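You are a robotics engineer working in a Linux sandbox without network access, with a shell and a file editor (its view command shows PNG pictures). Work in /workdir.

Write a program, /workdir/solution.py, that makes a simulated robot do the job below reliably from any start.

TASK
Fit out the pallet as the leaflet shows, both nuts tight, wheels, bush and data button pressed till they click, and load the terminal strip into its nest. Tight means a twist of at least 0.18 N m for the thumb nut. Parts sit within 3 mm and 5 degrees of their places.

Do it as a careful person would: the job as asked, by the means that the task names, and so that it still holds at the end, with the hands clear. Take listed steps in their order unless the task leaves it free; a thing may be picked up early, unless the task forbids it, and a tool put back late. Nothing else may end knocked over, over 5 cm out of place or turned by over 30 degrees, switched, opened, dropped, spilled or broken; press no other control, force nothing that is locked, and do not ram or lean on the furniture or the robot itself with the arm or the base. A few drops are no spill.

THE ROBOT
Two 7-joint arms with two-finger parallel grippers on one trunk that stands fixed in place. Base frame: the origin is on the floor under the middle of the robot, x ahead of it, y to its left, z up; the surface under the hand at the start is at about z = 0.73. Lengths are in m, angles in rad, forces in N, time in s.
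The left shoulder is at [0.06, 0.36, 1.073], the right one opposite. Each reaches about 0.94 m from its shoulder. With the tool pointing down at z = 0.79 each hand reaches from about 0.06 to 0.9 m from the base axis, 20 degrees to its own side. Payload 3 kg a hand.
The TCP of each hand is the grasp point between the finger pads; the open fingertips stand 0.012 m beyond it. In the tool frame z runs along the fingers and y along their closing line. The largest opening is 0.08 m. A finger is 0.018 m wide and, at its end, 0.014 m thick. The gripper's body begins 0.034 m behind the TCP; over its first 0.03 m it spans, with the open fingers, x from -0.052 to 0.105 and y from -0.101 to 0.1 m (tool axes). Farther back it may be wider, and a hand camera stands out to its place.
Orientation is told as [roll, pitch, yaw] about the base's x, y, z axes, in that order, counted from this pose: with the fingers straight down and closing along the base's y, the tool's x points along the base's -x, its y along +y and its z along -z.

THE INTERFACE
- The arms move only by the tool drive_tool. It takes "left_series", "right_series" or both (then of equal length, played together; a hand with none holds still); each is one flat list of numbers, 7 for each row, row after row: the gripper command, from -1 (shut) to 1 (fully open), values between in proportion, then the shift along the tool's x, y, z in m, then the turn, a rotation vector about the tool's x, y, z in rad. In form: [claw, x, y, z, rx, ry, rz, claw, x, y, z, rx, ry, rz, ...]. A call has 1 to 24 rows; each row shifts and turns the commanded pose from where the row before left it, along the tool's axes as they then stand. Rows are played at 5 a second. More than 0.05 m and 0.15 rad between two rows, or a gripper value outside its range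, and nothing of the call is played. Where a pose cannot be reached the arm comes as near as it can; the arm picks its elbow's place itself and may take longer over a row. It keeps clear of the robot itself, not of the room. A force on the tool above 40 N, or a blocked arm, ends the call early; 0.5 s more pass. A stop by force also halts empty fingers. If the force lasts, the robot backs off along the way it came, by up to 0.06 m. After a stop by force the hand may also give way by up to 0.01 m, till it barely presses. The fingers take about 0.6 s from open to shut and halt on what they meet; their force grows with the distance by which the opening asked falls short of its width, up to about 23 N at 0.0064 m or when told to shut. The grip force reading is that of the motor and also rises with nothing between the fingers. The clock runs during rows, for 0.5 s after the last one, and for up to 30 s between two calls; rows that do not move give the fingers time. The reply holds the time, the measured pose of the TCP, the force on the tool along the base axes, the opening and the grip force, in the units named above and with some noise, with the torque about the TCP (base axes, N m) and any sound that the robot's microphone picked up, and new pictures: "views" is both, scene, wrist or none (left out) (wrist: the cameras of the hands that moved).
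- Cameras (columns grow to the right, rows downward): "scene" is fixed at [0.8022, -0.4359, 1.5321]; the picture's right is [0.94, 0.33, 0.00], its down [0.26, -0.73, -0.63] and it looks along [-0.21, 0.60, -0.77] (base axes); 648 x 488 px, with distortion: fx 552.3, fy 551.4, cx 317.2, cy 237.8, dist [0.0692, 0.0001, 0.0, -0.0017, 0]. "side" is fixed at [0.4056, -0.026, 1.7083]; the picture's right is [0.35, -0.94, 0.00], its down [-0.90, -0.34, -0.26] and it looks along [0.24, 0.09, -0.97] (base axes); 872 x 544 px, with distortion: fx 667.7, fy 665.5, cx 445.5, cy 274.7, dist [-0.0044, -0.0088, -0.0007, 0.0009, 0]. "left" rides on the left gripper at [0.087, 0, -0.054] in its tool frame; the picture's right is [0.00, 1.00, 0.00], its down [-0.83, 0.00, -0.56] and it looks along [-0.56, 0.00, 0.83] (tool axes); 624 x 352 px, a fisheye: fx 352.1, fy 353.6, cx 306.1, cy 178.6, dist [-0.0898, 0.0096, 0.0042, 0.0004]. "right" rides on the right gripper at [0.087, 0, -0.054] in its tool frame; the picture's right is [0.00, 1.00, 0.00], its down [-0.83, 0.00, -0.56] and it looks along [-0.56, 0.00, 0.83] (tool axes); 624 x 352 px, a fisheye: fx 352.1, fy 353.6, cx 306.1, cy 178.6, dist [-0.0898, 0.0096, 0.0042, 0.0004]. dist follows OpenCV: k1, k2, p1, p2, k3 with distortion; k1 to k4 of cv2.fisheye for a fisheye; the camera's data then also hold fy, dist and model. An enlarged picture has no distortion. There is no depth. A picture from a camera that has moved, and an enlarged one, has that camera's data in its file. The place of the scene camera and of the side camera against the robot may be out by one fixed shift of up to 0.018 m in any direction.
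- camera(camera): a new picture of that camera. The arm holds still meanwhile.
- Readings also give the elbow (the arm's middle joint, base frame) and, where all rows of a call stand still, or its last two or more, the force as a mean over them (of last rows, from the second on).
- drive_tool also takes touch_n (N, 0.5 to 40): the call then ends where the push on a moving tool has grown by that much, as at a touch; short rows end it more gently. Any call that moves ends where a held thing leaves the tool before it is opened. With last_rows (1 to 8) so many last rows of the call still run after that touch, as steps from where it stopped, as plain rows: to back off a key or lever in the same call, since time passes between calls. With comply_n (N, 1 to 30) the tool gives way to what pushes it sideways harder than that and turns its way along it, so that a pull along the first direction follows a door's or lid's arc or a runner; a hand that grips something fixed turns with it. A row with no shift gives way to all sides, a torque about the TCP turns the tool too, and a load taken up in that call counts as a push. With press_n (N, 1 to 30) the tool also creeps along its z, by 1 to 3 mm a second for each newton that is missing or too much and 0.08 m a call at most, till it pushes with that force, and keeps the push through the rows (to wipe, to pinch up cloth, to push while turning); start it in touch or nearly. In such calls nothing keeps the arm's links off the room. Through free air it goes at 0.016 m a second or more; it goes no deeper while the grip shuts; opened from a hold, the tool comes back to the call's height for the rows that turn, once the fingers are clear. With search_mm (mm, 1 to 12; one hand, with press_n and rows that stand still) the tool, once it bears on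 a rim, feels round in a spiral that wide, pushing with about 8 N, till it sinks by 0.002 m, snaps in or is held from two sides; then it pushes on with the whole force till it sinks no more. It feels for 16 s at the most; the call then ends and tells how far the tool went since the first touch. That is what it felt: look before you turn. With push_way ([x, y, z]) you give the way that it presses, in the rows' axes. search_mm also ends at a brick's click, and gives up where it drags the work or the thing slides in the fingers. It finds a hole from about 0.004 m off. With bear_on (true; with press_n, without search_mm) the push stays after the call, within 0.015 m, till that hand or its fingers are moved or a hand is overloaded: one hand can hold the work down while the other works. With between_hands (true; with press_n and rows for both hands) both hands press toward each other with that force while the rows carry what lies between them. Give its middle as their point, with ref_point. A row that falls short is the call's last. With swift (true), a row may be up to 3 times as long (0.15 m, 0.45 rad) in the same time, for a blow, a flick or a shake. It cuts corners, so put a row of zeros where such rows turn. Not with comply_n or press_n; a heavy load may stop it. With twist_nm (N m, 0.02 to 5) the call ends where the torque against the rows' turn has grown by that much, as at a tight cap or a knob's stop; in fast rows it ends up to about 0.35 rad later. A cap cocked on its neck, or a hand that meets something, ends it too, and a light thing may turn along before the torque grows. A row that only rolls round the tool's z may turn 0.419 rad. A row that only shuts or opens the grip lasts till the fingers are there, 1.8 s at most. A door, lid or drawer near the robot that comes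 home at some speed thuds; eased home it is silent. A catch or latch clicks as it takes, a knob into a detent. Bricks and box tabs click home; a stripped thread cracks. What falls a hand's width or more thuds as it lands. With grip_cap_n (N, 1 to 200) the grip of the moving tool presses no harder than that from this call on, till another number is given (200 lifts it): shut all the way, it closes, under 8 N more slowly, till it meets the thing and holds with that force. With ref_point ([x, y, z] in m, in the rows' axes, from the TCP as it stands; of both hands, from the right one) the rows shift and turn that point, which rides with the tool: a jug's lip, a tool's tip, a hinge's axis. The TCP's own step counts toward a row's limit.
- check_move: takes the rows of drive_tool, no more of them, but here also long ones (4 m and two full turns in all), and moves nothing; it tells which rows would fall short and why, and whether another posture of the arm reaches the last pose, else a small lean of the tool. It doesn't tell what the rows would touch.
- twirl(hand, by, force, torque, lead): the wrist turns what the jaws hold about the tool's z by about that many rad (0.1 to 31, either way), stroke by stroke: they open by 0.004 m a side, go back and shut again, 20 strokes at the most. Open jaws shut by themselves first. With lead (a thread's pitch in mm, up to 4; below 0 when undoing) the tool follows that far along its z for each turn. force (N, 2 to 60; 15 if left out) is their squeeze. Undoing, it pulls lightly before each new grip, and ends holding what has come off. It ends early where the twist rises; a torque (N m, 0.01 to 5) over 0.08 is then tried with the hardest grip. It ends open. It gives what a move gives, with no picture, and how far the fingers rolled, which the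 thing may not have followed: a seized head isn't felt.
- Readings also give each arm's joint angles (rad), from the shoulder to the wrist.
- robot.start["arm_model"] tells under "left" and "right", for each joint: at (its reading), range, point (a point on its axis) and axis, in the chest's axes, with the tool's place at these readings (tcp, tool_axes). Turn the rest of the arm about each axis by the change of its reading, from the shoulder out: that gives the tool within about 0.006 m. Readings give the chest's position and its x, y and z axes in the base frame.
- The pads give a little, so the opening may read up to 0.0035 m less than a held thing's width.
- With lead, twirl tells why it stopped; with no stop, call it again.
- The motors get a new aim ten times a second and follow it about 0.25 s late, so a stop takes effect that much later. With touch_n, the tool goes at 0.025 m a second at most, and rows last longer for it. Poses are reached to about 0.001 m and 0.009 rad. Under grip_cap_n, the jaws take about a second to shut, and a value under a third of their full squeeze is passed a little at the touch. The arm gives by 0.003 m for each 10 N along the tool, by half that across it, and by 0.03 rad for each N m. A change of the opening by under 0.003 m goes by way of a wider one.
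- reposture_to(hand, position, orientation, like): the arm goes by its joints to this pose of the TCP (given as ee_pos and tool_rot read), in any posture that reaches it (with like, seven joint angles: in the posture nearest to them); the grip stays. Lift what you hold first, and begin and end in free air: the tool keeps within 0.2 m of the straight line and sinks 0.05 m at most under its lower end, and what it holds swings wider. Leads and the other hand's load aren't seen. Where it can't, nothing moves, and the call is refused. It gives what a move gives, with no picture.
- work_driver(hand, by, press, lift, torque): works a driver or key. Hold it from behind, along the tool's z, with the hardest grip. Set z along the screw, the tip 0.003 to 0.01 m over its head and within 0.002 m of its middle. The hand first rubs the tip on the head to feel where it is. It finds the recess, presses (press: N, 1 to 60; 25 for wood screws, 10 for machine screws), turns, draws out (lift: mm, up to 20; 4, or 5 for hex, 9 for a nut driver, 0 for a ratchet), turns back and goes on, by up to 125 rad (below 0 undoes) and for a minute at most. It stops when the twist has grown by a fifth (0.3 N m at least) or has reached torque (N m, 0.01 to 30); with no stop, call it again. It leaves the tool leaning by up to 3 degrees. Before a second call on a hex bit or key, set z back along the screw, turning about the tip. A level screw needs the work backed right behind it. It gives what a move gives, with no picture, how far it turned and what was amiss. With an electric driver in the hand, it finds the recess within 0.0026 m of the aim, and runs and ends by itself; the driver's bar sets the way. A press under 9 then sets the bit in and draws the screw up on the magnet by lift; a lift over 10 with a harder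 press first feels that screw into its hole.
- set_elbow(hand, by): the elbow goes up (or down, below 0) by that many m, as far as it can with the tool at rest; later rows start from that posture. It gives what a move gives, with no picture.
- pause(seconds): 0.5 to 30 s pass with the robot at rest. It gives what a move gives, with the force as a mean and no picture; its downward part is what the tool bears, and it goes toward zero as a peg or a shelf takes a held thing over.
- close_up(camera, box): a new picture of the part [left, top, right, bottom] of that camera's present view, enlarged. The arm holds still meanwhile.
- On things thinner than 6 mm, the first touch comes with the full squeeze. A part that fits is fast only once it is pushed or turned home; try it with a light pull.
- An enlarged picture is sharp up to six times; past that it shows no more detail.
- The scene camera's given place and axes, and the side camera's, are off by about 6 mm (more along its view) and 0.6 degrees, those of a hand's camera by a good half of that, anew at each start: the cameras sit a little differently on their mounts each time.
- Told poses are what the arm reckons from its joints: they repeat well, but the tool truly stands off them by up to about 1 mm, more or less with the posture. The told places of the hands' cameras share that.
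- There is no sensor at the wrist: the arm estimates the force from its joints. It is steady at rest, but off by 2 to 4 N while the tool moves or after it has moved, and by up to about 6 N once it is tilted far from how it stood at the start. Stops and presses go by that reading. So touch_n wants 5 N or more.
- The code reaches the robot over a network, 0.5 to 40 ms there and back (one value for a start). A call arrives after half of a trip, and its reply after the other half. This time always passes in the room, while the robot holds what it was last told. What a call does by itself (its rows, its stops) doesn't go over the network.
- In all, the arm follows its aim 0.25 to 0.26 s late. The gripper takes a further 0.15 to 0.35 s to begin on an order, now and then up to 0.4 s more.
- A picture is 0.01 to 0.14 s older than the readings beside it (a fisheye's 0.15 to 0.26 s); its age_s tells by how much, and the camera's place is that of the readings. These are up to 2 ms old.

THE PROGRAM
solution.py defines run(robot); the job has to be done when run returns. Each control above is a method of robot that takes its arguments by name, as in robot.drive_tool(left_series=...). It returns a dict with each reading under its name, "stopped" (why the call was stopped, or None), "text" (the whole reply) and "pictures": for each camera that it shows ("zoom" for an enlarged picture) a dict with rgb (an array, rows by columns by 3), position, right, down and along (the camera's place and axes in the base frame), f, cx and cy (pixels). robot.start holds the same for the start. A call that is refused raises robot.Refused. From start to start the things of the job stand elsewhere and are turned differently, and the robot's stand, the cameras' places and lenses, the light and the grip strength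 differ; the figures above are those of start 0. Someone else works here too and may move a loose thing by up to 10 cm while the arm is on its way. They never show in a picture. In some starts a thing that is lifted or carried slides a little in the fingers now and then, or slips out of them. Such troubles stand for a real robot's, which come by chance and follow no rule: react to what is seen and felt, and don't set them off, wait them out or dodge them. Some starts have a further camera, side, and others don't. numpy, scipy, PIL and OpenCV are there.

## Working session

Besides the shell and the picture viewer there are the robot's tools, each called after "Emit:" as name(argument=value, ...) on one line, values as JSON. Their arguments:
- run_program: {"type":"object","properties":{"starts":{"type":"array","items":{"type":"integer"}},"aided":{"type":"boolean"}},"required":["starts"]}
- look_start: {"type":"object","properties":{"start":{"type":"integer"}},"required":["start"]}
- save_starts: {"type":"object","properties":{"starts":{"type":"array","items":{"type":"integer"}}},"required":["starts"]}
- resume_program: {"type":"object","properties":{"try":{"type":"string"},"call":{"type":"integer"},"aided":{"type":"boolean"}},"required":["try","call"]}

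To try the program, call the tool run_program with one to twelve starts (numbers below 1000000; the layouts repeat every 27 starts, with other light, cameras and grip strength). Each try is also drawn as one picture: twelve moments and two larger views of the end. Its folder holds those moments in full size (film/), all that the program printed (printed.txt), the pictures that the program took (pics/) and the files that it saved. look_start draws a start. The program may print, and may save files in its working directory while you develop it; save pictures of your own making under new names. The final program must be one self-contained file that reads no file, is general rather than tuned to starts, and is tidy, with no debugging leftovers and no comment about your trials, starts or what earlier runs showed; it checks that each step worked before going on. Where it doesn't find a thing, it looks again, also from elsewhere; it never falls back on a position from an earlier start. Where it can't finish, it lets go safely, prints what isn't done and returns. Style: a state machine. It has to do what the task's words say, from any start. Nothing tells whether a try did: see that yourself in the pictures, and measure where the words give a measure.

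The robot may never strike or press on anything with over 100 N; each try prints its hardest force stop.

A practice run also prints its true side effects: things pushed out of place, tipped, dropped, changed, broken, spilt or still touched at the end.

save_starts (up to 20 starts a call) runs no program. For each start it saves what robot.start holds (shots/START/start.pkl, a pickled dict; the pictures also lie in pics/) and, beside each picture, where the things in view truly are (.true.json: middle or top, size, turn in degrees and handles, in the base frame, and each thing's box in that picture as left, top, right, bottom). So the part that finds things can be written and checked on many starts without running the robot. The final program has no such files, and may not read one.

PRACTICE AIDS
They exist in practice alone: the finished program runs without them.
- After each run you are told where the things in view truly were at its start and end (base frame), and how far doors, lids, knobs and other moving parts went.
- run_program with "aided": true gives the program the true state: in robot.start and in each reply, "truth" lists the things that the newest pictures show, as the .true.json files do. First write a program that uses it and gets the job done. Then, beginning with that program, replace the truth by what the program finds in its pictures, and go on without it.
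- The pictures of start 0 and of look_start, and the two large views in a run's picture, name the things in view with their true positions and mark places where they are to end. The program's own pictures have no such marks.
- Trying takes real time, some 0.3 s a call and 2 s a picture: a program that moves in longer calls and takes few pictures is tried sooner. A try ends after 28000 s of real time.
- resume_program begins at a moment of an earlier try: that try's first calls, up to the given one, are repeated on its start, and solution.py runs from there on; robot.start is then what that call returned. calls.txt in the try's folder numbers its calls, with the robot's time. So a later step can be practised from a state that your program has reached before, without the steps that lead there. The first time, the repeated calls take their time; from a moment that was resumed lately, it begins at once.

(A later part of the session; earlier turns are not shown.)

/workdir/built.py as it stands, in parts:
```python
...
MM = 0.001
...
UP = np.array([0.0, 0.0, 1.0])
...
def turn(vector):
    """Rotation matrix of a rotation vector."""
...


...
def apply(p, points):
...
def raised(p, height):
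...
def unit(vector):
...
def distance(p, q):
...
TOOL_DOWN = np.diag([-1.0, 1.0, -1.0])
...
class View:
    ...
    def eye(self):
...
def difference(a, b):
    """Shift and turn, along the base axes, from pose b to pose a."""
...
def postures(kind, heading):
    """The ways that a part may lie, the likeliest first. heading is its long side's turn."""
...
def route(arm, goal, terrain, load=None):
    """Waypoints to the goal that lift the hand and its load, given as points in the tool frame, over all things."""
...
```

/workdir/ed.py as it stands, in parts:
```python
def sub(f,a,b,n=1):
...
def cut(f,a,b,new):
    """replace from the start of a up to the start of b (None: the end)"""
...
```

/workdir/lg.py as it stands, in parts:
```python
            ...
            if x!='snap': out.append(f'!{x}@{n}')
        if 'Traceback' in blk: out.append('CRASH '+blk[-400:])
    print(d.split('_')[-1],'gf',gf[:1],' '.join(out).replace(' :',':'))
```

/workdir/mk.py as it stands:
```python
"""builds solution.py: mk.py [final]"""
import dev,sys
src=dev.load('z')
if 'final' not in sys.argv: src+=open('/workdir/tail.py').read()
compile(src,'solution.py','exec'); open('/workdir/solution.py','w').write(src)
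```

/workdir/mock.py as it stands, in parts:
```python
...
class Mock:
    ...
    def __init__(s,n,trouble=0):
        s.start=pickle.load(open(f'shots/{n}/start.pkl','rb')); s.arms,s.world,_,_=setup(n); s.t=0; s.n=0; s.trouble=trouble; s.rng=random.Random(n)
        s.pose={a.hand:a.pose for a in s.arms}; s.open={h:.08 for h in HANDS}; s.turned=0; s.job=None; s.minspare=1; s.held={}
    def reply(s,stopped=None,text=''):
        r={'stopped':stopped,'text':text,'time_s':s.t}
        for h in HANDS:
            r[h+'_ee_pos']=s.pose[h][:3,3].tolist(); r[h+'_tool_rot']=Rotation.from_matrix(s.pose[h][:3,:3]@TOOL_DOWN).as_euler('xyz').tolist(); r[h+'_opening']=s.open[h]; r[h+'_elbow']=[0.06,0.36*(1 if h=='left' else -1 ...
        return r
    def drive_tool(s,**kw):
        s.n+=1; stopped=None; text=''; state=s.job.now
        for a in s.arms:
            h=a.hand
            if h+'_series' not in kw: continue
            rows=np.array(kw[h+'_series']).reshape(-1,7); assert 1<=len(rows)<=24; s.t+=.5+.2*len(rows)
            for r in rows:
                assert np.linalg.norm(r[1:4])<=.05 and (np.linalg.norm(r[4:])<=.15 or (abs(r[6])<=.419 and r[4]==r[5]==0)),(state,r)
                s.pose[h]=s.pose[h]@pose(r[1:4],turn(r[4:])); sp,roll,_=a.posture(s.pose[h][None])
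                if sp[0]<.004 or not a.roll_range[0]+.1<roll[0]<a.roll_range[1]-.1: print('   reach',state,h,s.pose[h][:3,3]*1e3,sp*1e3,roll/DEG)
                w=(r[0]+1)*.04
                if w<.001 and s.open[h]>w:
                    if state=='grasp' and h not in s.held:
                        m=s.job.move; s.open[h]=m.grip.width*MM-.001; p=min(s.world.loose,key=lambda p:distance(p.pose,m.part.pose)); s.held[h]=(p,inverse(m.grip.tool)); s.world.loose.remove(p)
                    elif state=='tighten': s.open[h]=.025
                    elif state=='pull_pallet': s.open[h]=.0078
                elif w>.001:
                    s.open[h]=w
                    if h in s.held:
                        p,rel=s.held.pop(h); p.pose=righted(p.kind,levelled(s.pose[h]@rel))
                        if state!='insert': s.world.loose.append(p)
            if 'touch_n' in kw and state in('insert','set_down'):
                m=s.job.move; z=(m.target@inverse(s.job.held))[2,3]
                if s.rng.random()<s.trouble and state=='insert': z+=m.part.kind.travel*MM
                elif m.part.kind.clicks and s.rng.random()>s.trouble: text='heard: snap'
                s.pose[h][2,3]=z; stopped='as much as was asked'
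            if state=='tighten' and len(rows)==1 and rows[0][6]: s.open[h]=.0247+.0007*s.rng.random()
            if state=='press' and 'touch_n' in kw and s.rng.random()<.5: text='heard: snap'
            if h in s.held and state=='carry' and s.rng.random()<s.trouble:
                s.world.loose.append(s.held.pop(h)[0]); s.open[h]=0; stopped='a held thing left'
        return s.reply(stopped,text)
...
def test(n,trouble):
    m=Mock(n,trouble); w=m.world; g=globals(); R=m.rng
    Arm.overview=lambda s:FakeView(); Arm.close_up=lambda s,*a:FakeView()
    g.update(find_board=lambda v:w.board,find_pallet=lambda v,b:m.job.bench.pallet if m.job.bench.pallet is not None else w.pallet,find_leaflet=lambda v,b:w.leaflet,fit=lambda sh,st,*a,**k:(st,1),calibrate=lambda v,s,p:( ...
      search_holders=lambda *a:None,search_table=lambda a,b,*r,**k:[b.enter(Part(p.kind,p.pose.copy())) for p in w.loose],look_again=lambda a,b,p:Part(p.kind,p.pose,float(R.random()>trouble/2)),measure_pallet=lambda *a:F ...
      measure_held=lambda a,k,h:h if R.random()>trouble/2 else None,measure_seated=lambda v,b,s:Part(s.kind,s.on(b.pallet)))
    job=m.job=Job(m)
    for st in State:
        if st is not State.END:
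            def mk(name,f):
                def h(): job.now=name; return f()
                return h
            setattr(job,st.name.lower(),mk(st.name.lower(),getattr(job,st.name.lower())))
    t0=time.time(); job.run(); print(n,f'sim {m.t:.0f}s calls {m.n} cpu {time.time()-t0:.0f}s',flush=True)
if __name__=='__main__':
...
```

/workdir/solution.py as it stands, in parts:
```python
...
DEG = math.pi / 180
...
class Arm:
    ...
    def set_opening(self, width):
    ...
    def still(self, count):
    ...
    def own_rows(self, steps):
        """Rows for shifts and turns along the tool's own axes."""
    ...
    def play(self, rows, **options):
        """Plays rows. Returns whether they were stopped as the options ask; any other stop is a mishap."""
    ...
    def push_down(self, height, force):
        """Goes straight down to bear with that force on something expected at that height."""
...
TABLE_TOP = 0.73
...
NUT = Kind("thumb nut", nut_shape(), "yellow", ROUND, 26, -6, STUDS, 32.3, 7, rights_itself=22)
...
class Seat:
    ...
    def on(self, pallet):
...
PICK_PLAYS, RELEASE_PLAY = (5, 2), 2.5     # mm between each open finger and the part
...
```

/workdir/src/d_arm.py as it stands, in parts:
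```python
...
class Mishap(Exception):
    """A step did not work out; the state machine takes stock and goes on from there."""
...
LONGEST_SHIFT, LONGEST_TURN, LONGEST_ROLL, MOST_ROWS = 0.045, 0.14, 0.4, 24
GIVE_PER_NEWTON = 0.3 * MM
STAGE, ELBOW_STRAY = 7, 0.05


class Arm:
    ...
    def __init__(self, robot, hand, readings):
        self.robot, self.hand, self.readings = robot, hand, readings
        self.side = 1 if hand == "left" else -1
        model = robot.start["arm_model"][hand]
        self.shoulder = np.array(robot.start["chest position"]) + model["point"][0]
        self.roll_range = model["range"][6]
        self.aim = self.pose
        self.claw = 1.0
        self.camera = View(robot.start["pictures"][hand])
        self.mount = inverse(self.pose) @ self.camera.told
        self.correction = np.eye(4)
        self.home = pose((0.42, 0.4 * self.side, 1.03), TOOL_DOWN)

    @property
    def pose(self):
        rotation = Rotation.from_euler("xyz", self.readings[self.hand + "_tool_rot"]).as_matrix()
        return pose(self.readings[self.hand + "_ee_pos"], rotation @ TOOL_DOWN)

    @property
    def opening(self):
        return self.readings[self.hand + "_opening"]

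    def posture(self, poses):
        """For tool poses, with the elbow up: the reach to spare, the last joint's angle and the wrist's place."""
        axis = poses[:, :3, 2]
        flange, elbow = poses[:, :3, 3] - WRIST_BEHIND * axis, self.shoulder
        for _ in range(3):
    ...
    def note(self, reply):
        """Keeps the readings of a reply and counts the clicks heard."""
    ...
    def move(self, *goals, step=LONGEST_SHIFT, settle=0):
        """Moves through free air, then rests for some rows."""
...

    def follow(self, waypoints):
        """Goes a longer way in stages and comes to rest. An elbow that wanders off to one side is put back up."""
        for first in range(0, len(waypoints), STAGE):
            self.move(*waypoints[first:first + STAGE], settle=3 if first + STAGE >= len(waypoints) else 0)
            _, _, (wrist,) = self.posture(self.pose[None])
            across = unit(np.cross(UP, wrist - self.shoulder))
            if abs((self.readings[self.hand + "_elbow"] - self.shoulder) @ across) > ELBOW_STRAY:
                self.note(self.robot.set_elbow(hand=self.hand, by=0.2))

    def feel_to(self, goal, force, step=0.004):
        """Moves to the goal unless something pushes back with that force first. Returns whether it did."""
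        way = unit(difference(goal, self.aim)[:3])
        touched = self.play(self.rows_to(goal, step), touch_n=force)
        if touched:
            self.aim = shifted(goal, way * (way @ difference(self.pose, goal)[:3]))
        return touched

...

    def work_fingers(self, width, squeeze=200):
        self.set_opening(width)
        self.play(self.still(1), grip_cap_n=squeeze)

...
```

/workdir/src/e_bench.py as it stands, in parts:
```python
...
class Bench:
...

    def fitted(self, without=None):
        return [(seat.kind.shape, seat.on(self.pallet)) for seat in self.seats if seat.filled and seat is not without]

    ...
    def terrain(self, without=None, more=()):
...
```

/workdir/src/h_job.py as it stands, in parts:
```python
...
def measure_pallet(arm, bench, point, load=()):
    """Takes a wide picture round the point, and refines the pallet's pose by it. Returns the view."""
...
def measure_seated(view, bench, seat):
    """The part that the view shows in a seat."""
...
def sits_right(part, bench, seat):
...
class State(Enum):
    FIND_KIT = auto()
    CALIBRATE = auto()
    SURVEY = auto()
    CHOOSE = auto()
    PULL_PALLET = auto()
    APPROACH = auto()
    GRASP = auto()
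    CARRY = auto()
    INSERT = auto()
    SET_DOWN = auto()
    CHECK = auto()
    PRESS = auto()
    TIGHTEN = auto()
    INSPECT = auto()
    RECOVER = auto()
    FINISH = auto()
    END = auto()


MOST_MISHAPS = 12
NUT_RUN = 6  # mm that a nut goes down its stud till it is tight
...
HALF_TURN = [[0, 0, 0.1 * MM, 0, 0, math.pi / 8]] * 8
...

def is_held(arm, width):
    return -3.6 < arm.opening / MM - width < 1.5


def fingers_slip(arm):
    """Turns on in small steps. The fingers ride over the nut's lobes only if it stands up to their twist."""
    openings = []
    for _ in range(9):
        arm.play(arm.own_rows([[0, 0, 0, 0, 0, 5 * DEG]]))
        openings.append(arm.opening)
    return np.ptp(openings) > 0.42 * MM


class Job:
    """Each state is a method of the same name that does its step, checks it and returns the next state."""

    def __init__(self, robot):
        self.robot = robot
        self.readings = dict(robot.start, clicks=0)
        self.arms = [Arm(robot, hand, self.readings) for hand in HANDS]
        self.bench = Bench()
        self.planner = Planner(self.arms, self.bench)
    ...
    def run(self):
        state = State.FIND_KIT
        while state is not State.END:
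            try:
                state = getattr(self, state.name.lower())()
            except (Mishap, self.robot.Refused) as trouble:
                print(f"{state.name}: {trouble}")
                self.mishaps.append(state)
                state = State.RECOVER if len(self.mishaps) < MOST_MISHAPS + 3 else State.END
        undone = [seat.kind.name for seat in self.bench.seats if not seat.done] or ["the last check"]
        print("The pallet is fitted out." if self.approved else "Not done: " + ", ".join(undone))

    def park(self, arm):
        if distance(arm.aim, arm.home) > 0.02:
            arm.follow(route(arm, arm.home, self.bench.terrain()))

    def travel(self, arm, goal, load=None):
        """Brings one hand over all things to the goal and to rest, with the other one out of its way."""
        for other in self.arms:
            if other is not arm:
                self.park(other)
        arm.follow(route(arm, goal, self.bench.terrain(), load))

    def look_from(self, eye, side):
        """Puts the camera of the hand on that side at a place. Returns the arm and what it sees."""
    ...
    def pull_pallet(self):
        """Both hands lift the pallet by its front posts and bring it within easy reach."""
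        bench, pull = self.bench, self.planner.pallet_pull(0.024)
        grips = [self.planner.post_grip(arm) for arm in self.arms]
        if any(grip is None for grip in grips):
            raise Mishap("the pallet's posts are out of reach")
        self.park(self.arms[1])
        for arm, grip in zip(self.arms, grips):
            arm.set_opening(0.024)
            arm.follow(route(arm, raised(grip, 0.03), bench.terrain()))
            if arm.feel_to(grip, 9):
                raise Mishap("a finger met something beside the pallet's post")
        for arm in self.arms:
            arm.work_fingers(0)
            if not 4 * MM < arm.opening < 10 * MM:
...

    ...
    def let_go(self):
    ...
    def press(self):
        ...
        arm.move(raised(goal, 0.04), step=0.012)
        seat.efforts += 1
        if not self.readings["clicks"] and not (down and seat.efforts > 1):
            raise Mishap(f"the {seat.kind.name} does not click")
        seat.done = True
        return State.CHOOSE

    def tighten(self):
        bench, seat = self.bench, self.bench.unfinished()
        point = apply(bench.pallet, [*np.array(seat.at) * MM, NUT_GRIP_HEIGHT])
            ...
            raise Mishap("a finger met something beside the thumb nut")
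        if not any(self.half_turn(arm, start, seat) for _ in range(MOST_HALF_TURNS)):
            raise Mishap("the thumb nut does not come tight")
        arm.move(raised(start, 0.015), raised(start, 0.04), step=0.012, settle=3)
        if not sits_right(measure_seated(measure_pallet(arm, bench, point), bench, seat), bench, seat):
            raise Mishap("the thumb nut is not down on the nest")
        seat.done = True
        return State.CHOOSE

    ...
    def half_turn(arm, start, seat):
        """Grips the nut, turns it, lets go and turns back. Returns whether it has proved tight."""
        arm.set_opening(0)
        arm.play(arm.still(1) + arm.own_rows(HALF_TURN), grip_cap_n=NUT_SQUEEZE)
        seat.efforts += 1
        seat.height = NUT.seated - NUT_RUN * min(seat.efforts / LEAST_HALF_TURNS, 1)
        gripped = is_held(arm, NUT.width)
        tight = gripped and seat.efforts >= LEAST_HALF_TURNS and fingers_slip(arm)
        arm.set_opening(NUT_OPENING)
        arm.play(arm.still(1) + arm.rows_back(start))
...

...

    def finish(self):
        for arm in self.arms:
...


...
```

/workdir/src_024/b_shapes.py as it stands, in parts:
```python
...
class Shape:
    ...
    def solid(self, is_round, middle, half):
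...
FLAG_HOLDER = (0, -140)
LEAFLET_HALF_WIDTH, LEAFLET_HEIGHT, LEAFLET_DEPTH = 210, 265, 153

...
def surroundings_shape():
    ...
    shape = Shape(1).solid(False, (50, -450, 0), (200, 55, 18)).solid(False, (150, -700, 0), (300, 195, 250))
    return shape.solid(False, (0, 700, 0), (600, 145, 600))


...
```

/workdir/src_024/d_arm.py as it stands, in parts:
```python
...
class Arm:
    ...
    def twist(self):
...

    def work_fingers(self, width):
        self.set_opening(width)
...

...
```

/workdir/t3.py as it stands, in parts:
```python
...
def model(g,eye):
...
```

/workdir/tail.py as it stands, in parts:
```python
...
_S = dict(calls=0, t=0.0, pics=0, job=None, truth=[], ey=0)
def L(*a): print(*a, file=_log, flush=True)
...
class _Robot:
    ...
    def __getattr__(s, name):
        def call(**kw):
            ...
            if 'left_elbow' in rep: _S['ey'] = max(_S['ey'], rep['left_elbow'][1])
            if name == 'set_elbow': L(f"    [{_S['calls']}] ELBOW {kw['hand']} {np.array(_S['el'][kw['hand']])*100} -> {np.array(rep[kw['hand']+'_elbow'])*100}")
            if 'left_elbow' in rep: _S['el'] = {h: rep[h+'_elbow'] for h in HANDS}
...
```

```bash
cd /workdir && cp -r src src_026 && python - <<'E'
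from ed import *
sub('src/d_arm.py','''STAGE, ELBOW_STRAY = 7, 0.05

''','''STAGE = 7                             # waypoints in one call
ELBOW_RADIUS, ELBOW_PLAY = 0.12, 0.025  # the elbow's housing, and the room to leave beside it
ELBOW_STRAY = 0.05                    # how far the elbow may be to one side of its highest place
SWIVEL_STEP, MOST_SWIVEL_STEPS = 0.2, 12


class Chain:
    """An arm's joints, which follow the tool by moving as little as they can."""

    def __init__(self, model, chest):
        self.points, self.axes = np.array(model["point"]) + chest, unit(np.array(model["axis"]))
        self.zero, self.limits = np.array(model["at"]), np.array(model["range"])
        self.tool = pose(model["tcp"] + chest, Rotation.from_matrix(np.transpose(model["tool_axes"])).as_matrix())

    def at(self, joints):
        """The tool's pose, the Jacobian, and the places of shoulder, elbow and wrist."""
        moved, points, axes = np.eye(4), np.zeros((7, 3)), np.zeros((7, 3))
        for index, (point, axis, angle) in enumerate(zip(self.points, self.axes, joints - self.zero)):
            points[index], axes[index] = apply(moved, point), moved[:3, :3] @ axis
            moved = moved @ pose(point, turn(axis * angle)) @ pose(-point)
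        tool = moved @ self.tool
        return tool, np.c_[np.cross(axes, tool[:3, 3] - points), axes].T, points[[0, 3, 4]]

    def toward(self, joints, goal):
        for share in (1 / 3, 1 / 2, 1, 1):
            tool, jacobian, _ = self.at(joints)
            damped = jacobian @ jacobian.T + 1e-5 * np.eye(6)
            joints = joints + share * jacobian.T @ np.linalg.solve(damped, difference(goal, tool))
        return joints

    def elbow_along(self, joints, waypoints):
        """The greatest y that the elbow comes to on a way, and how far it has strayed aside at the end."""
        places = [self.at(each)[2] for each in itertools.accumulate(waypoints, self.toward, initial=joints)]
        shoulder, elbow, wrist = places[-1]
        return max(each[1, 1] for each in places), abs((elbow - shoulder) @ unit(np.cross(UP, wrist - shoulder)))

    def swivels(self, joints, sense):
        """Postures, one small step after the other, that leave the tool where it is."""
        tool, jacobian, _ = self.at(joints)
        way = sense * np.linalg.svd(jacobian)[2][-1]
        for _ in range(MOST_SWIVEL_STEPS):
            free = np.linalg.svd(self.at(joints)[1])[2][-1]
            way = free * np.sign(free @ way)
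            joints = self.toward(joints + SWIVEL_STEP * way, tool)
            if np.any((joints < self.limits[:, 0] + 0.25) | (joints > self.limits[:, 1] - 0.25)):
                return
            yield joints

''')
sub('src/d_arm.py','''        model = robot.start["arm_model"][hand]
        self.shoulder = np.array(robot.start["chest position"]) + model["point"][0]
        self.roll_range = model["range"][6]
''','''        self.chain = Chain(robot.start["arm_model"][hand], np.array(robot.start["chest position"]))
        self.shoulder, self.roll_range = self.chain.points[0], self.chain.limits[6]
''')
cut('src/d_arm.py','    def follow(','    def feel_to','''    def follow(self, waypoints, wall):
        """Goes a longer way in stages, with the elbow short of the wall's y, and comes to rest."""
        for first in range(0, len(waypoints), STAGE):
            stage = waypoints[first:first + STAGE]
            self.place_elbow(stage, wall - ELBOW_RADIUS)
            self.move(*stage, settle=3 if first + STAGE >= len(waypoints) else 0)

    def place_elbow(self, waypoints, limit):
        """Swivels the elbow if, on that way, it would come near the limit of its y or stray to one side."""
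        def cost(posture, play):
            farthest, stray = chain.elbow_along(posture, waypoints)
            return stray + 20 * max(farthest + play - limit, 0)

        chain, joints = self.chain, np.array(self.readings[self.hand + "_joint angles"])
        if cost(joints, ELBOW_PLAY) < ELBOW_STRAY:
            return
        bound, choices = max(limit - ELBOW_PLAY, chain.at(joints)[2][1, 1]), [[joints]]
        for sense in (1, -1):
            steps = list(itertools.takewhile(lambda posture: chain.at(posture)[2][1, 1] < bound, chain.swivels(joints, sense)))
            choices += [[joints, *steps[:count + 1]] for count in range(len(steps))]
        best = min(choices, key=lambda postures: cost(postures[-1], 1.5 * ELBOW_PLAY) + 0.003 * len(postures))
        if chain.elbow_along(best[-1], waypoints)[0] > limit - 0.4 * ELBOW_PLAY:
            raise Mishap(f"the {self.hand} elbow has no room by the wall")
        orientation = Rotation.from_matrix(self.aim[:3, :3] @ TOOL_DOWN).as_euler("xyz").tolist()
        for posture in best[1:]:
            self.note(self.robot.reposture_to(hand=self.hand, position=self.aim[:3, 3].tolist(), orientation=orientation,
                                              like=posture.tolist()))

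''')
sub('src/d_arm.py','def work_fingers(self, width, squeeze=200):','def work_fingers(self, width):')
sub('src/d_arm.py','grip_cap_n=squeeze)','grip_cap_n=FULL_SQUEEZE)')
sub('src/d_arm.py','GIVE_PER_NEWTON = 0.3 * MM\n','GIVE_PER_NEWTON, FULL_SQUEEZE = 0.3 * MM, 200\n')
sub('src/b_shapes.py','''LEAFLET_HALF_WIDTH,''','''WALL_ASIDE = 540
LEAFLET_HALF_WIDTH,''')
sub('src/b_shapes.py','shape.solid(False, (0, 700, 0), (600, 145, 600))','shape.solid(False, (0, WALL_ASIDE + 140, 0), (600, 150, 600))')
sub('src/e_bench.py','''    def fitted(self, without=None):''','''    @property
    def wall(self):
        """The y of the wall on the left; till the board is found, the wall is taken to be close by."""
        return WALL_ASIDE * MM + (0 if self.board is None else self.board[1, 3])

    def fitted(self, without=None):''')
sub('src/h_job.py','''    def park(self, arm):
        if distance(arm.aim, arm.home) > 0.02:
            arm.follow(route(arm, arm.home, self.bench.terrain()))
''','''    def fly(self, arm, goal, load=None):
        """Brings a hand over all things to the goal and to rest."""
        arm.follow(route(arm, goal, self.bench.terrain(), load), self.bench.wall)

    def park(self, arm):
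        if distance(arm.aim, arm.home) > 0.02:
            self.fly(arm, arm.home)
''')
sub('src/h_job.py','''        """Brings one hand over all things to the goal and to rest, with the other one out of its way."""''','''        """Brings one hand to the goal, with the other one out of its way."""''')
sub('src/h_job.py','''        arm.follow(route(arm, goal, self.bench.terrain(), load))

    def look_from''','''        self.fly(arm, goal, load)

    def look_from''')
sub('src/h_job.py','arm.follow(route(arm, raised(grip, 0.03), bench.terrain()))','self.fly(arm, raised(grip, 0.03))')
# mock with joints
sub('mock.py',"s.minspare=1; s.held={}","s.minspare=1; s.held={}; s.q={a.hand:np.array(s.start[a.hand+'_joint angles']) for a in s.arms}; s.ey=0; s.rep=0; s.swiv=0; s.last=None; s.lim=9")
sub('mock.py',"r[h+'_elbow']=[0.06,0.36*(1 if h=='left' else -1),1.39]","r[h+'_joint angles']=s.q[h].tolist()")
sub('mock.py',"    def drive_tool(s,**kw):\n        s.n+=1;","""    def reposture_to(s,hand,position,orientation,like):
        s.q[hand]=np.array(like); s.rep+=1; s.swiv+=s.last!='rep'; s.last='rep'; s.t+=1; return s.reply()
    def drive_tool(s,**kw):
        s.last='drive'; s.n+=1;""")
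sub('mock.py',"                if sp[0]<.004","""                if np.abs(r[1:]).max()>0:
                    s.q[h]=a.chain.toward(s.q[h],s.pose[h]); s.ey=max(s.ey,a.chain.at(s.q[h])[2][1,1]); lim=np.minimum(s.q[h]-a.chain.limits[:,0],a.chain.limits[:,1]-s.q[h]); s.lim=min(s.lim,lim.min())
                    if lim.min()<.08: print('   limit',state,h,lim.argmin(),s.q[h].round(2))
                if sp[0]<.004""")
sub('mock.py',"calls {m.n} cpu","calls {m.n} swivels {m.swiv}/{m.rep} elbow gap {(w.board[1,3]+.54-.12-m.ey)*1e3:.0f} lim {m.lim:.2f} cpu")
E
cat t11.py | head -40; (timeout 560 python mock.py 0 20 23 0 1 2 3 4 5 6 7 > m1.txt 2>&1 &  timeout 560 python mock.py 0 8 9 10 11 12 13 14 15 16 17 > m2.txt 2>&1; wait); cat m1.txt m2.txt | cut -c1-150 | head -80
```

```text
"""planner on the true layouts"""
import dev,ds,sys,time,pickle; exec(dev.load('g'))
np.set_printoptions(precision=0,suppress=True,linewidth=200)
KN={'nest':NEST,'wheel':WHEEL,'nut':NUT,'bush':BUSH,'button':BUTTON,'strip':STRIP,'flag':FLAG,'dowel':DOWEL}
class R: pass
def setup(s):
    r=R(); r.start=pickle.load(open(f'shots/{s}/start.pkl','rb')); rd=dict(r.start,clicks=0); arms=[Arm(r,h,rd) for h in HANDS]
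    for a in arms: a.aim=a.home
    T,c,y0=ds.layout(s); b=Bench(); b.board=pose((c,y0,.74)); b.pallet=pose((c+.04,y0,.757)); b.leaflet=pose((c+.137,y0+(.057 if s==22 else 0),.73))
    for t in T:
        k=[KN[n] for n in KN if n in t['name']]
        if not k: continue
        k=k[0]; P=np.array(t['centre'])
        if any(p.kind is k and np.linalg.norm(p.pose[:3,3]-P)<.008 for p in b.loose): continue
        Rm=about_z(t['yaw']*DEG+math.pi/2)
        if t['tilt']:
            d=P-b.board[:3,3]; out=np.array([np.sign(d[0]),0,0]) if abs(d[0])-.13>abs(d[1])-.31 else np.array([0,np.sign(d[1]),0])
            if t['tilt']==90: out=about_z(np.random.rand()*6.28)[:,0]
            if k.spins!=ROUND: out=Rm[:,1]*np.sign(Rm[:,1]@out) if abs(Rm[:,1]@out)>.4 else Rm[:,0]*np.sign(Rm[:,0]@out)
            Rm=turn(np.cross(UP,out)*t['tilt']*DEG)@Rm
        H=np.vstack(k.shape.hulls()); w=pose(P-Rm@((H.max(0)+H.min(0))/2),Rm)
        if not t['tilt'] or t['tilt']==90: w=raised(w,round(apply(w,H)[:,2].min(),2)-apply(w,H)[:,2].min())
        b.loose.append(Part(k,righted(k,w)))
    return arms,b,c,y0
def desc(m):
    ln=lambda p:angle_between(p[:3,2],-UP)/DEG
    return f"{m.part.kind.name.split()[-1]}:{m.arm.hand[0].upper()}{'' if m.seat else '*'} c{m.cost:.1f}"+(f" {ln(m.pick):.0f}/{ln(m.target@m.grip.tool):.0f}" if m.grip.cost>.1 else '')
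if __name__=='__main__':
  for s in [int(a) for a in sys.argv[1:]] or range(27):
    t0=time.time(); arms,b,c,y0=setup(s); pl=Planner(arms,b); out=[]
    if pl.pallet_pull(LEAST_SPARE_REACH+.004)>0:
        pull=pl.pallet_pull(.024); goal=shifted(b.pallet,[-pull,0,0]); out.append(f'PULL {pull*1e3:.0f}'); lane=[(PALLET,goal)]
        for p in b.loose:
            if Terrain(lane).under(apply(p.pose,p.kind.shape.skin),12).max()>.745:
                m=pl.relaying(p,None,b.terrain(p),lane); out.append(desc(m) if m else 'NOCLEAR')
                if m: p.pose=m.target
        out.append(str([pl.post_grip(a) is not None for a in arms])); b.pallet=goal
    for a in arms:
        if any(pl.viewpoint(a,b.pallet[:3,3],.24,t) is None for t in(-1,0,1)): out.append('NOVIEW')
    for k in LEAFLET_ORDER:
   reach approach left [666.  39. 850.] [-1000.] [72.]
   reach approach left [647.  67. 864.] [-1000.] [65.]
   reach approach left [628.  95. 878.] [-1000.] [58.]
   reach approach left [609. 123. 892.] [-1000.] [50.]
The pallet is fitted out.
20 sim 577s calls 329 swivels 6/18 elbow gap 39 lim 0.28 cpu 9s
   reach approach right [583. -61. 906.] [-1000.] [-25.]
   reach approach right [572. -85. 915.] [-1000.] [-25.]
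   reach approach right [ 560. -109.  924.] [-1000.] [-26.]
The pallet is fitted out.
23 sim 635s calls 354 swivels 9/35 elbow gap 28 lim 0.29 cpu 13s
The pallet is fitted out.
0 sim 500s calls 285 swivels 3/13 elbow gap 33 lim 0.30 cpu 6s
The pallet is fitted out.
1 sim 461s calls 267 swivels 3/11 elbow gap 77 lim 0.33 cpu 5s
The pallet is fitted out.
2 sim 493s calls 281 swivels 5/18 elbow gap 122 lim 0.32 cpu 7s
The pallet is fitted out.
3 sim 550s calls 310 swivels 6/22 elbow gap 70 lim 0.33 cpu 7s
The pallet is fitted out.
4 sim 558s calls 317 swivels 3/13 elbow gap 93 lim 0.33 cpu 7s
The pallet is fitted out.
5 sim 541s calls 312 swivels 5/14 elbow gap 78 lim 0.33 cpu 7s
The pallet is fitted out.
6 sim 482s calls 283 swivels 2/5 elbow gap 161 lim 0.33 cpu 5s
The pallet is fitted out.
7 sim 469s calls 273 swivels 2/7 elbow gap 87 lim 0.33 cpu 6s
The pallet is fitted out.
8 sim 562s calls 312 swivels 8/30 elbow gap 63 lim 0.33 cpu 9s
The pallet is fitted out.
9 sim 520s calls 298 swivels 3/12 elbow gap 92 lim 0.33 cpu 7s
The pallet is fitted out.
10 sim 490s calls 274 swivels 7/23 elbow gap 53 lim 0.33 cpu 7s
The pallet is fitted out.
11 sim 476s calls 270 swivels 3/16 elbow gap 35 lim 0.22 cpu 6s
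The pallet is fitted out.
12 sim 486s calls 273 swivels 5/21 elbow gap 54 lim 0.24 cpu 6s
The pallet is fitted out.
13 sim 495s calls 278 swivels 7/26 elbow gap 94 lim 0.30 cpu 7s
The pallet is fitted out.
14 sim 505s calls 291 swivels 5/17 elbow gap 49 lim 0.32 cpu 6s
The pallet is fitted out.
15 sim 530s calls 306 swivels 4/13 elbow gap 74 lim 0.33 cpu 7s
   reach approach right [ 512. -115.  897.] [-1000.] [-40.]
   reach approach right [519. -95. 888.] [-1000.] [-40.]
   reach approach right [525. -75. 878.] [-1000.] [-41.]
   reach approach right [532. -55. 869.] [-1000.] [-41.]
   reach approach right [539. -34. 859.] [-1000.] [-43.]
The pallet is fitted out.
16 sim 554s calls 311 swivels 6/24 elbow gap 61 lim 0.26 cpu 7s
The pallet is fitted out.
17 sim 489s calls 272 swivels 7/24 elbow gap 40 lim 0.33 cpu 6s
```

```bash
cd /workdir && python - <<'E'
from ed import *
cut('src/h_job.py','MOST_MISHAPS = 12','def is_held','''MOST_MISHAPS = 15
NUT_RUN = 6  # mm that a nut goes down its stud till it is tight
NUT_GRIP_HEIGHT = 0.0327
NUT_OPENING = (NUT.width + 2 * RELEASE_PLAY) * MM
NUT_STEP = [0, 0, 0.1 * MM, 0, 0, math.pi / 8]
LEAST_HALF_TURNS, MOST_HALF_TURNS = 13, 18
NUT_SQUEEZE = 28  # N; the fingers slip round a nut at 0.0115 N m for each N, so at 0.22 N m even with a weak grip


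''')
cut('src/h_job.py','def fingers_slip','class Job','''def fingers_slip(arm):
    """Turns on in small steps. The fingers rise and fall over the nut's lobes only if it stands up to their twist."""
    openings = []
    for _ in range(13):
        arm.play(arm.own_rows([[0, 0, 0, 0, 0, 5 * DEG]]))
        openings.append(arm.opening)
    middle = (max(openings) + min(openings)) / 2
    sides = [opening > middle for opening in openings if abs(opening - middle) > 0.08 * MM]
    return np.count_nonzero(np.diff(sides)) >= 3


''')
sub('src/h_job.py','''        if not any(self.half_turn(arm, start, seat) for _ in range(MOST_HALF_TURNS)):
            raise Mishap("the thumb nut does not come tight")
        arm.move(raised(start, 0.015), raised(start, 0.04), step=0.012, settle=3)
        if not sits_right(measure_seated(measure_pallet(arm, bench, point), bench, seat), bench, seat):
            raise Mishap("the thumb nut is not down on the nest")
''','''        slipped = any(self.half_turn(arm, start, seat) for _ in range(MOST_HALF_TURNS))
        arm.move(raised(start, 0.015), raised(start, 0.04), step=0.012, settle=3)
        nut = measure_seated(measure_pallet(arm, bench, point), bench, seat)
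        if not sits_right(nut, bench, seat) or not slipped and nut.pose[2, 3] > seat.on(bench.pallet)[2, 3] + 0.4 * MM:
            raise Mishap("the thumb nut is not down on the nest")
''')
sub('src/h_job.py','''        arm.set_opening(0)
        arm.play(arm.still(1) + arm.own_rows(HALF_TURN), grip_cap_n=NUT_SQUEEZE)
        seat.efforts += 1
        seat.height = NUT.seated - NUT_RUN * min(seat.efforts / LEAST_HALF_TURNS, 1)
        gripped = is_held(arm, NUT.width)
        tight = gripped and seat.efforts >= LEAST_HALF_TURNS and fingers_slip(arm)
''','''        seat.efforts += 1
        testing = seat.efforts >= LEAST_HALF_TURNS
        arm.set_opening(0)
        arm.play(arm.still(1) + arm.own_rows([NUT_STEP] * (5 if testing else 8)), grip_cap_n=NUT_SQUEEZE)
        seat.height = NUT.seated - NUT_RUN * min(seat.efforts / LEAST_HALF_TURNS, 1)
        gripped = is_held(arm, NUT.width)
        tight = gripped and testing and fingers_slip(arm)
''')
sub('src/h_job.py','''                state = State.RECOVER if len(self.mishaps) < MOST_MISHAPS + 3 else State.END
''','''                spare = MOST_MISHAPS + 2 - len(self.mishaps)
                state = State.RECOVER if spare > 0 else State.GIVE_UP if spare == 0 else State.END
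''')
sub('src/h_job.py','''    FINISH = auto()
''','''    GIVE_UP = auto()
    FINISH = auto()
''')
sub('src/h_job.py','''    def finish(self):''','''    def give_up(self):
        """Lowers what is still held onto whatever is under it, and lets go only once it rests there."""
        if self.held is not None and self.move.arm.push_down(TABLE_TOP + 0.01, 6):
            self.let_go()
        return State.FINISH

    def finish(self):''')
sub('tail.py',"""            if name == 'set_elbow': L(f"    [{_S['calls']}] ELBOW {kw['hand']} {np.array(_S['el'][kw['hand']])*100} -> {np.array(rep[kw['hand']+'_elbow'])*100}")""",
"""            if name == 'reposture_to': L(f"    [{_S['calls']}] ELBOW {kw['hand']} {np.array(_S['el'][kw['hand']])*100} -> {np.array(rep[kw['hand']+'_elbow'])*100} dq {np.abs(np.array(rep[kw['hand']+'_joint angles'])-kw['like']).max():.3f} dp {(np.array(rep[kw['hand']+'_ee_pos'])-kw['position'])*1e3} t {_S['t']:.1f} {rep['stopped'] or ''}")""")
sub('lg.py',"""out.append('T%d/%s'%(len(re.findall("twist_nm",blk)),re.findall(r"twist_nm': ([\\d.]+)",blk)[-1:]))""","""out.append('T'+''.join(x[0] for x in re.findall(r"fingers_slip: (\\w+)",blk)).lower())""")
sub('lg.py',"        if 'Traceback'","        if 'leant' in blk: out.append(f'!!LEANT@{n}')\n        if 'Traceback'")
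sub('mock.py',"s.open[h]=.0247+.0007*s.rng.random()","s.open[h]=.0247+.0004*(s.n//3%2)")
E
python mock.py 0.1 3 4 2>&1 | tail -30; python mk.py && python - <<'E'
s=open('/workdir/solution.py').read()
s=s.replace("testing = seat.efforts >= LEAST_HALF_TURNS","testing = seat.efforts >= LEAST_HALF_TURNS or seat.efforts in (3, 9)")
open('/workdir/solution.py','w').write(s)
E
```

```text
APPROACH: the dowel is not where it was
APPROACH: the thumb nut is not where it was
CARRY: the left arm was a held thing left
CARRY: the right arm was a held thing left
CARRY: the right arm was a held thing left
APPROACH: the bush is not where it was
CARRY: the right arm was a held thing left
APPROACH: the terminal strip is not where it was
The pallet is fitted out.
3 sim 838s calls 487 swivels 8/28 elbow gap 63 lim 0.30 cpu 13s
CARRY: the left arm was a held thing left
APPROACH: the wheel is not where it was
APPROACH: the wheel is not where it was
APPROACH: the terminal strip is not where it was
The pallet is fitted out.
4 sim 675s calls 388 swivels 6/21 elbow gap 92 lim 0.33 cpu 10s
```

Emit:
run_program(starts=[20,23])

```text
start 20: the program ran to its end; ended at 847 s after 582 calls; force stops 0; side effects: none; picture: runs/030_start20/film.png
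truly, at the start (base frame, m): steel dowel middle [0.68, 0.145, 0.758], turned -90.0 degrees; steel dowel middle [0.745, 0.145, 0.758], turned -90.0 degrees; nest block middle [0.83, 0.215, 0.748], turned -90.0 degrees; sensor flag middle [0.75, -0.13, 0.757], turned -90.0 degrees; terminal strip middle [0.781, -0.308, 0.747], turned -41.0 degrees; corner wheel middle [0.903, 0.364, 0.736], turned -173.0 degrees; corner wheel middle [0.657, 0.098, 0.746], turned 170.0 degrees; corner wheel middle [0.632, 0.183, 0.746], turned 66.0 degrees; corner wheel middle [0.684, 0.044, 0.746], turned -169.0 degrees; thumb nut middle [0.594, 0.074, 0.738], turned 58.0 degrees; thumb nut middle [0.769, -0.181, 0.747], turned 47.0 degrees; index bush middle [0.673, -0.349, 0.739], turned 152.0 degrees; data button middle [0.602, -0.227, 0.74], turned 151.0 degrees; blue hose plug middle [0.732, -0.424, 0.747], turned -112.0 degrees; red hose plug middle [0.777, -0.424, 0.747], turned -112.0 degrees; pallet kit board middle [0.75, 0.01, 0.741], turned -90.0 degrees
truly, at the end (base frame, m): steel dowel middle [0.778, -0.02, 0.766], turned -91.0 degrees; steel dowel middle [0.778, 0.04, 0.766], turned -89.0 degrees; nest block middle [0.759, 0.009, 0.766], turned -91.0 degrees; sensor flag middle [0.71, 0.035, 0.765], turned -91.0 degrees; terminal strip middle [0.752, 0.009, 0.776], turned -91.0 degrees; corner wheel middle [0.814, 0.079, 0.766], turned -172.0 degrees; corner wheel middle [0.813, -0.059, 0.766], turned 169.0 degrees; corner wheel middle [0.705, -0.059, 0.766], turned 66.0 degrees; corner wheel middle [0.706, 0.079, 0.766], turned -168.0 degrees; thumb nut middle [0.76, 0.072, 0.781], turned 26.0 degrees; thumb nut middle [0.759, -0.052, 0.781], turned 14.0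 degrees; index bush middle [0.71, -0.016, 0.76], turned 164.0 degrees; data button middle [0.809, 0.01, 0.759], turned 150.0 degrees; blue hose plug middle [0.732, -0.424, 0.747], turned -112.0 degrees
CARRY: the right arm was stopped in row 8 (right hand): the held thing left the tool; the commanded pose is now the measured one
The pallet is fitted out.
t 847 calls 582 mishaps 1 cpu 61 elbow y 0.39

start 23: the program ran to its end; ended at 805 s after 546 calls; force stops 0; side effects: none; picture: runs/030_start23/film.png
truly, at the start (base frame, m): steel dowel middle [0.73, 0.145, 0.758], turned -90.0 degrees; steel dowel middle [0.795, 0.145, 0.758], turned -90.0 degrees; nest block middle [0.88, 0.215, 0.748], turned -90.0 degrees; sensor flag middle [0.8, -0.13, 0.757], turned -90.0 degrees; terminal strip middle [0.709, -0.003, 0.748], turned 38.0 degrees; corner wheel middle [0.656, 0.115, 0.736], turned -45.0 degrees; corner wheel middle [0.655, 0.066, 0.736], turned -154.0 degrees; corner wheel middle [0.783, 0.327, 0.742], turned 169.0 degrees; corner wheel middle [0.648, 0.219, 0.736], turned -161.0 degrees; thumb nut middle [0.653, -0.209, 0.738], turned -165.0 degrees; thumb nut middle [0.645, -0.126, 0.738], turned 63.0 degrees; index bush middle [0.86, -0.099, 0.75], turned -19.0 degrees; data button middle [0.648, -0.259, 0.742], turned -102.0 degrees; blue hose plug middle [0.782, -0.424, 0.747], turned -112.0 degrees; red hose plug middle [0.827, -0.424, 0.747], turned -112.0 degrees; pallet kit board middle [0.8, 0.01, 0.741], turned -90.0 degrees
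truly, at the end (base frame, m): steel dowel middle [0.778, -0.02, 0.766], turned -88.0 degrees; steel dowel middle [0.777, 0.04, 0.766], turned -97.0 degrees; nest block middle [0.76, 0.01, 0.766], turned -90.0 degrees; sensor flag middle [0.709, 0.034, 0.765], turned -91.0 degrees; terminal strip middle [0.753, 0.009, 0.776], turned 90.0 degrees; corner wheel middle [0.705, -0.059, 0.766], turned -45.0 degrees; corner wheel middle [0.813, -0.059, 0.766], turned -140.0 degrees; corner wheel middle [0.813, 0.079, 0.766], turned 60.0 degrees; corner wheel middle [0.705, 0.079, 0.766], turned -162.0 degrees; thumb nut middle [0.759, -0.052, 0.781], turned 161.0 degrees; thumb nut middle [0.759, 0.072, 0.781], turned 30.0 degrees; index bush middle [0.71, -0.016, 0.76], turned -34.0 degrees; data button middle [0.808, 0.01, 0.759], turned 132.0 degrees
CARRY: the left arm was stopped in row 7 (left hand): the arm was blocked (forearm on something outside); the commanded pose is now the measured one
The pallet is fitted out.
t 805 calls 546 mishaps 1 cpu 50 elbow y 0.43
```

```bash
cd /workdir; python lg.py 030; cat runs/030_*/printed.txt; grep -h "fingers_slip" runs/030_*/log.txt | sed 's/\/[-0-9.]*//g'; grep -h ELBOW runs/030_start20/log.txt | head -20
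```

```text
start20 gf ['27.2'] SURV wheR* PULL dowL:6S dowL:6 nesL:6 nutL:6 Tfft nutR:6 Tfft wheL:6 wheL:6S wheR:6S wheL:6S butL:6S busR* busR* busL*(27/60) busR:6 flaR flaR <<501 CARRY: the right arm was stopped in row 8 (right hand): the held thing left the tool; the command>> RECO INSP SURV flaR:12S strR:6 INSP
start23 gf ['35.4'] SURV strR* PULL dowL:6S dowL:6S nesL* nesL:6 nutL:6S Tfft nutR:6 Tfft wheL:6S wheL:6 wheL(31/10):6S wheR:6 butL*(50/40) <<428 CARRY: the left arm was stopped in row 7 (left hand): the arm was blocked (forearm on something o>> !!LEANT@428 RECO butL:6S busR:6S flaR:6 strR:6 INSP
CARRY: the right arm was stopped in row 8 (right hand): the held thing left the tool; the commanded pose is now the measured one
The pallet is fitted out.
t 847 calls 582 mishaps 1 cpu 61 elbow y 0.39
CARRY: the left arm was stopped in row 7 (left hand): the arm was blocked (forearm on something outside); the commanded pose is now the measured one
The pallet is fitted out.
t 805 calls 546 mishaps 1 cpu 50 elbow y 0.43
  p47 fingers_slip: False 25.2 25.2 25.2 25.2 25.2 25.2 25.2 25.2 25.2 25.2 25.2 25.2 25.2 gf 27.4
  p47 fingers_slip: False 24.9 24.9 24.9 24.9 24.9 24.9 24.9 24.9 24.9 24.9 24.9 24.9 24.9 gf 26.7
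  p47 fingers_slip: True 25.2 24.9 24.6 24.6 24.9 25.2 25.2 25.2 24.6 24.6 24.9 25.2 25.2 gf 26.8
  p53 fingers_slip: False 24.9 24.9 24.9 24.9 24.9 24.9 24.9 24.9 24.9 24.9 24.9 24.9 24.9 gf 26.8
  p53 fingers_slip: False 24.9 24.9 24.9 24.9 24.9 24.9 24.9 24.9 24.9 24.9 24.9 24.9 24.9 gf 26.7
  p53 fingers_slip: True 25.2 24.9 24.6 24.6 24.9 25.2 25.2 24.9 24.6 24.6 24.9 25.2 25.2 gf 27.0
  p49 fingers_slip: False 24.8 24.8 24.8 24.8 24.8 24.8 24.8 24.8 24.8 24.8 24.8 24.8 24.8 gf 26.6
  p49 fingers_slip: False 24.8 24.8 24.8 24.8 24.8 24.8 24.8 24.8 24.8 24.8 24.8 24.8 24.8 gf 28.3
  p49 fingers_slip: True 25.1 24.8 24.8 24.8 25.1 25.1 25.1 24.8 24.8 24.8 25.1 25.1 25.1 gf 29.5
  p55 fingers_slip: False 25.1 25.1 25.1 25.1 25.1 25.1 25.1 25.1 25.1 25.1 25.1 25.1 25.1 gf 26.3
  p55 fingers_slip: False 24.8 24.8 24.8 24.8 24.8 24.8 24.8 24.8 24.8 24.8 24.8 24.8 24.8 gf 27.5
  p55 fingers_slip: True 25.1 25.1 24.8 24.8 24.8 25.1 25.1 25.1 24.8 24.8 24.8 25.1 25.1 gf 28.9
    [48] ELBOW left [  7.5  36.1 139.9] -> [  7.1  35.5 139.9] dq 0.046 dp [-0.4 -0.2  0.1] t 69.6 
    [49] ELBOW left [  7.1  35.5 139.9] -> [  6.9  34.5 139.9] dq 0.035 dp [-0.1 -0.4  0.3] t 70.5 
    [55] ELBOW right [ 17.8 -34.6 137.7] -> [ 17.7 -34.2 137.8] dq 0.026 dp [0.2 0.1 0.3] t 80.0 
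    [56] ELBOW right [ 17.7 -34.2 137.8] -> [ 17.6 -33.8 137.8] dq 0.043 dp [0.2 0.1 0.3] t 81.0 
    [57] ELBOW right [ 17.6 -33.8 137.8] -> [ 17.5 -33.4 137.8] dq 0.055 dp [ 0.1 -0.   0.4] t 81.9 
    [58] ELBOW right [ 17.5 -33.4 137.8] -> [ 17.4 -32.9 137.8] dq 0.039 dp [ 0.2 -0.1  0.2] t 82.9 
    [92] ELBOW right [ 16.9 -35.7 138.1] -> [ 16.8 -35.2 138.1] dq 0.011 dp [-0.2  0.1  0.1] t 137.8 
    [93] ELBOW right [ 16.8 -35.2 138.1] -> [ 16.7 -34.8 138.1] dq 0.030 dp [-0.1  0.2  0.3] t 138.7 
    [94] ELBOW right [ 16.7 -34.8 138.1] -> [ 16.6 -34.3 138.1] dq 0.007 dp [-0.   0.1  0.2] t 139.6 
    [95] ELBOW right [ 16.6 -34.3 138.1] -> [ 16.6 -34.3 138.1] dq 0.138 dp [-0.1 -0.   0.1] t 140.6 
    [359] ELBOW right [ 14.9 -33.3 138.6] -> [ 14.9 -33.3 138.6] dq 0.145 dp [ 0.3 -0.8 -0.3] t 530.5 
    [360] ELBOW right [ 14.9 -33.3 138.6] -> [ 14.9 -33.3 138.6] dq 0.287 dp [ 0.2 -0.8 -0.3] t 531.6 
    [361] ELBOW right [ 14.9 -33.3 138.6] -> [ 14.7 -32.9 138.6] dq 0.100 dp [ 0.3 -0.8  0.2] t 533.0 
    [362] ELBOW right [ 14.7 -32.9 138.6] -> [ 14.7 -32.9 138.6] dq 0.244 dp [ 0.3 -0.8  0.1] t 534.0 
    [418] ELBOW left [ 21.8  27.7 134.7] -> [ 22.2  29.  134.8] dq 0.008 dp [-0.3  0.7 -0. ] t 618.7 
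    [419] ELBOW left [ 22.2  29.  134.8] -> [ 22.5  30.  134.8] dq 0.008 dp [-0.2  0.4  0.3] t 619.6 
    [420] ELBOW left [ 22.5  30.  134.8] -> [ 22.9  31.2 134.8] dq 0.008 dp [-0.2  0.4  0.4] t 620.5 
    [449] ELBOW left [ 32.7  26.7 123.6] -> [ 33.6  28.8 123.2] dq 0.028 dp [ 0.2  1.1 -0.4] t 665.9 
    [450] ELBOW left [ 33.6  28.8 123.2] -> [ 34.1  30.1 122.9] dq 0.005 dp [ 0.1  0.8 -0.3] t 666.8 
    [451] ELBOW left [ 34.1  30.1 122.9] -> [ 34.7  31.6 122.4] dq 0.003 dp [ 0.2  0.3 -0.1] t 667.6 
```

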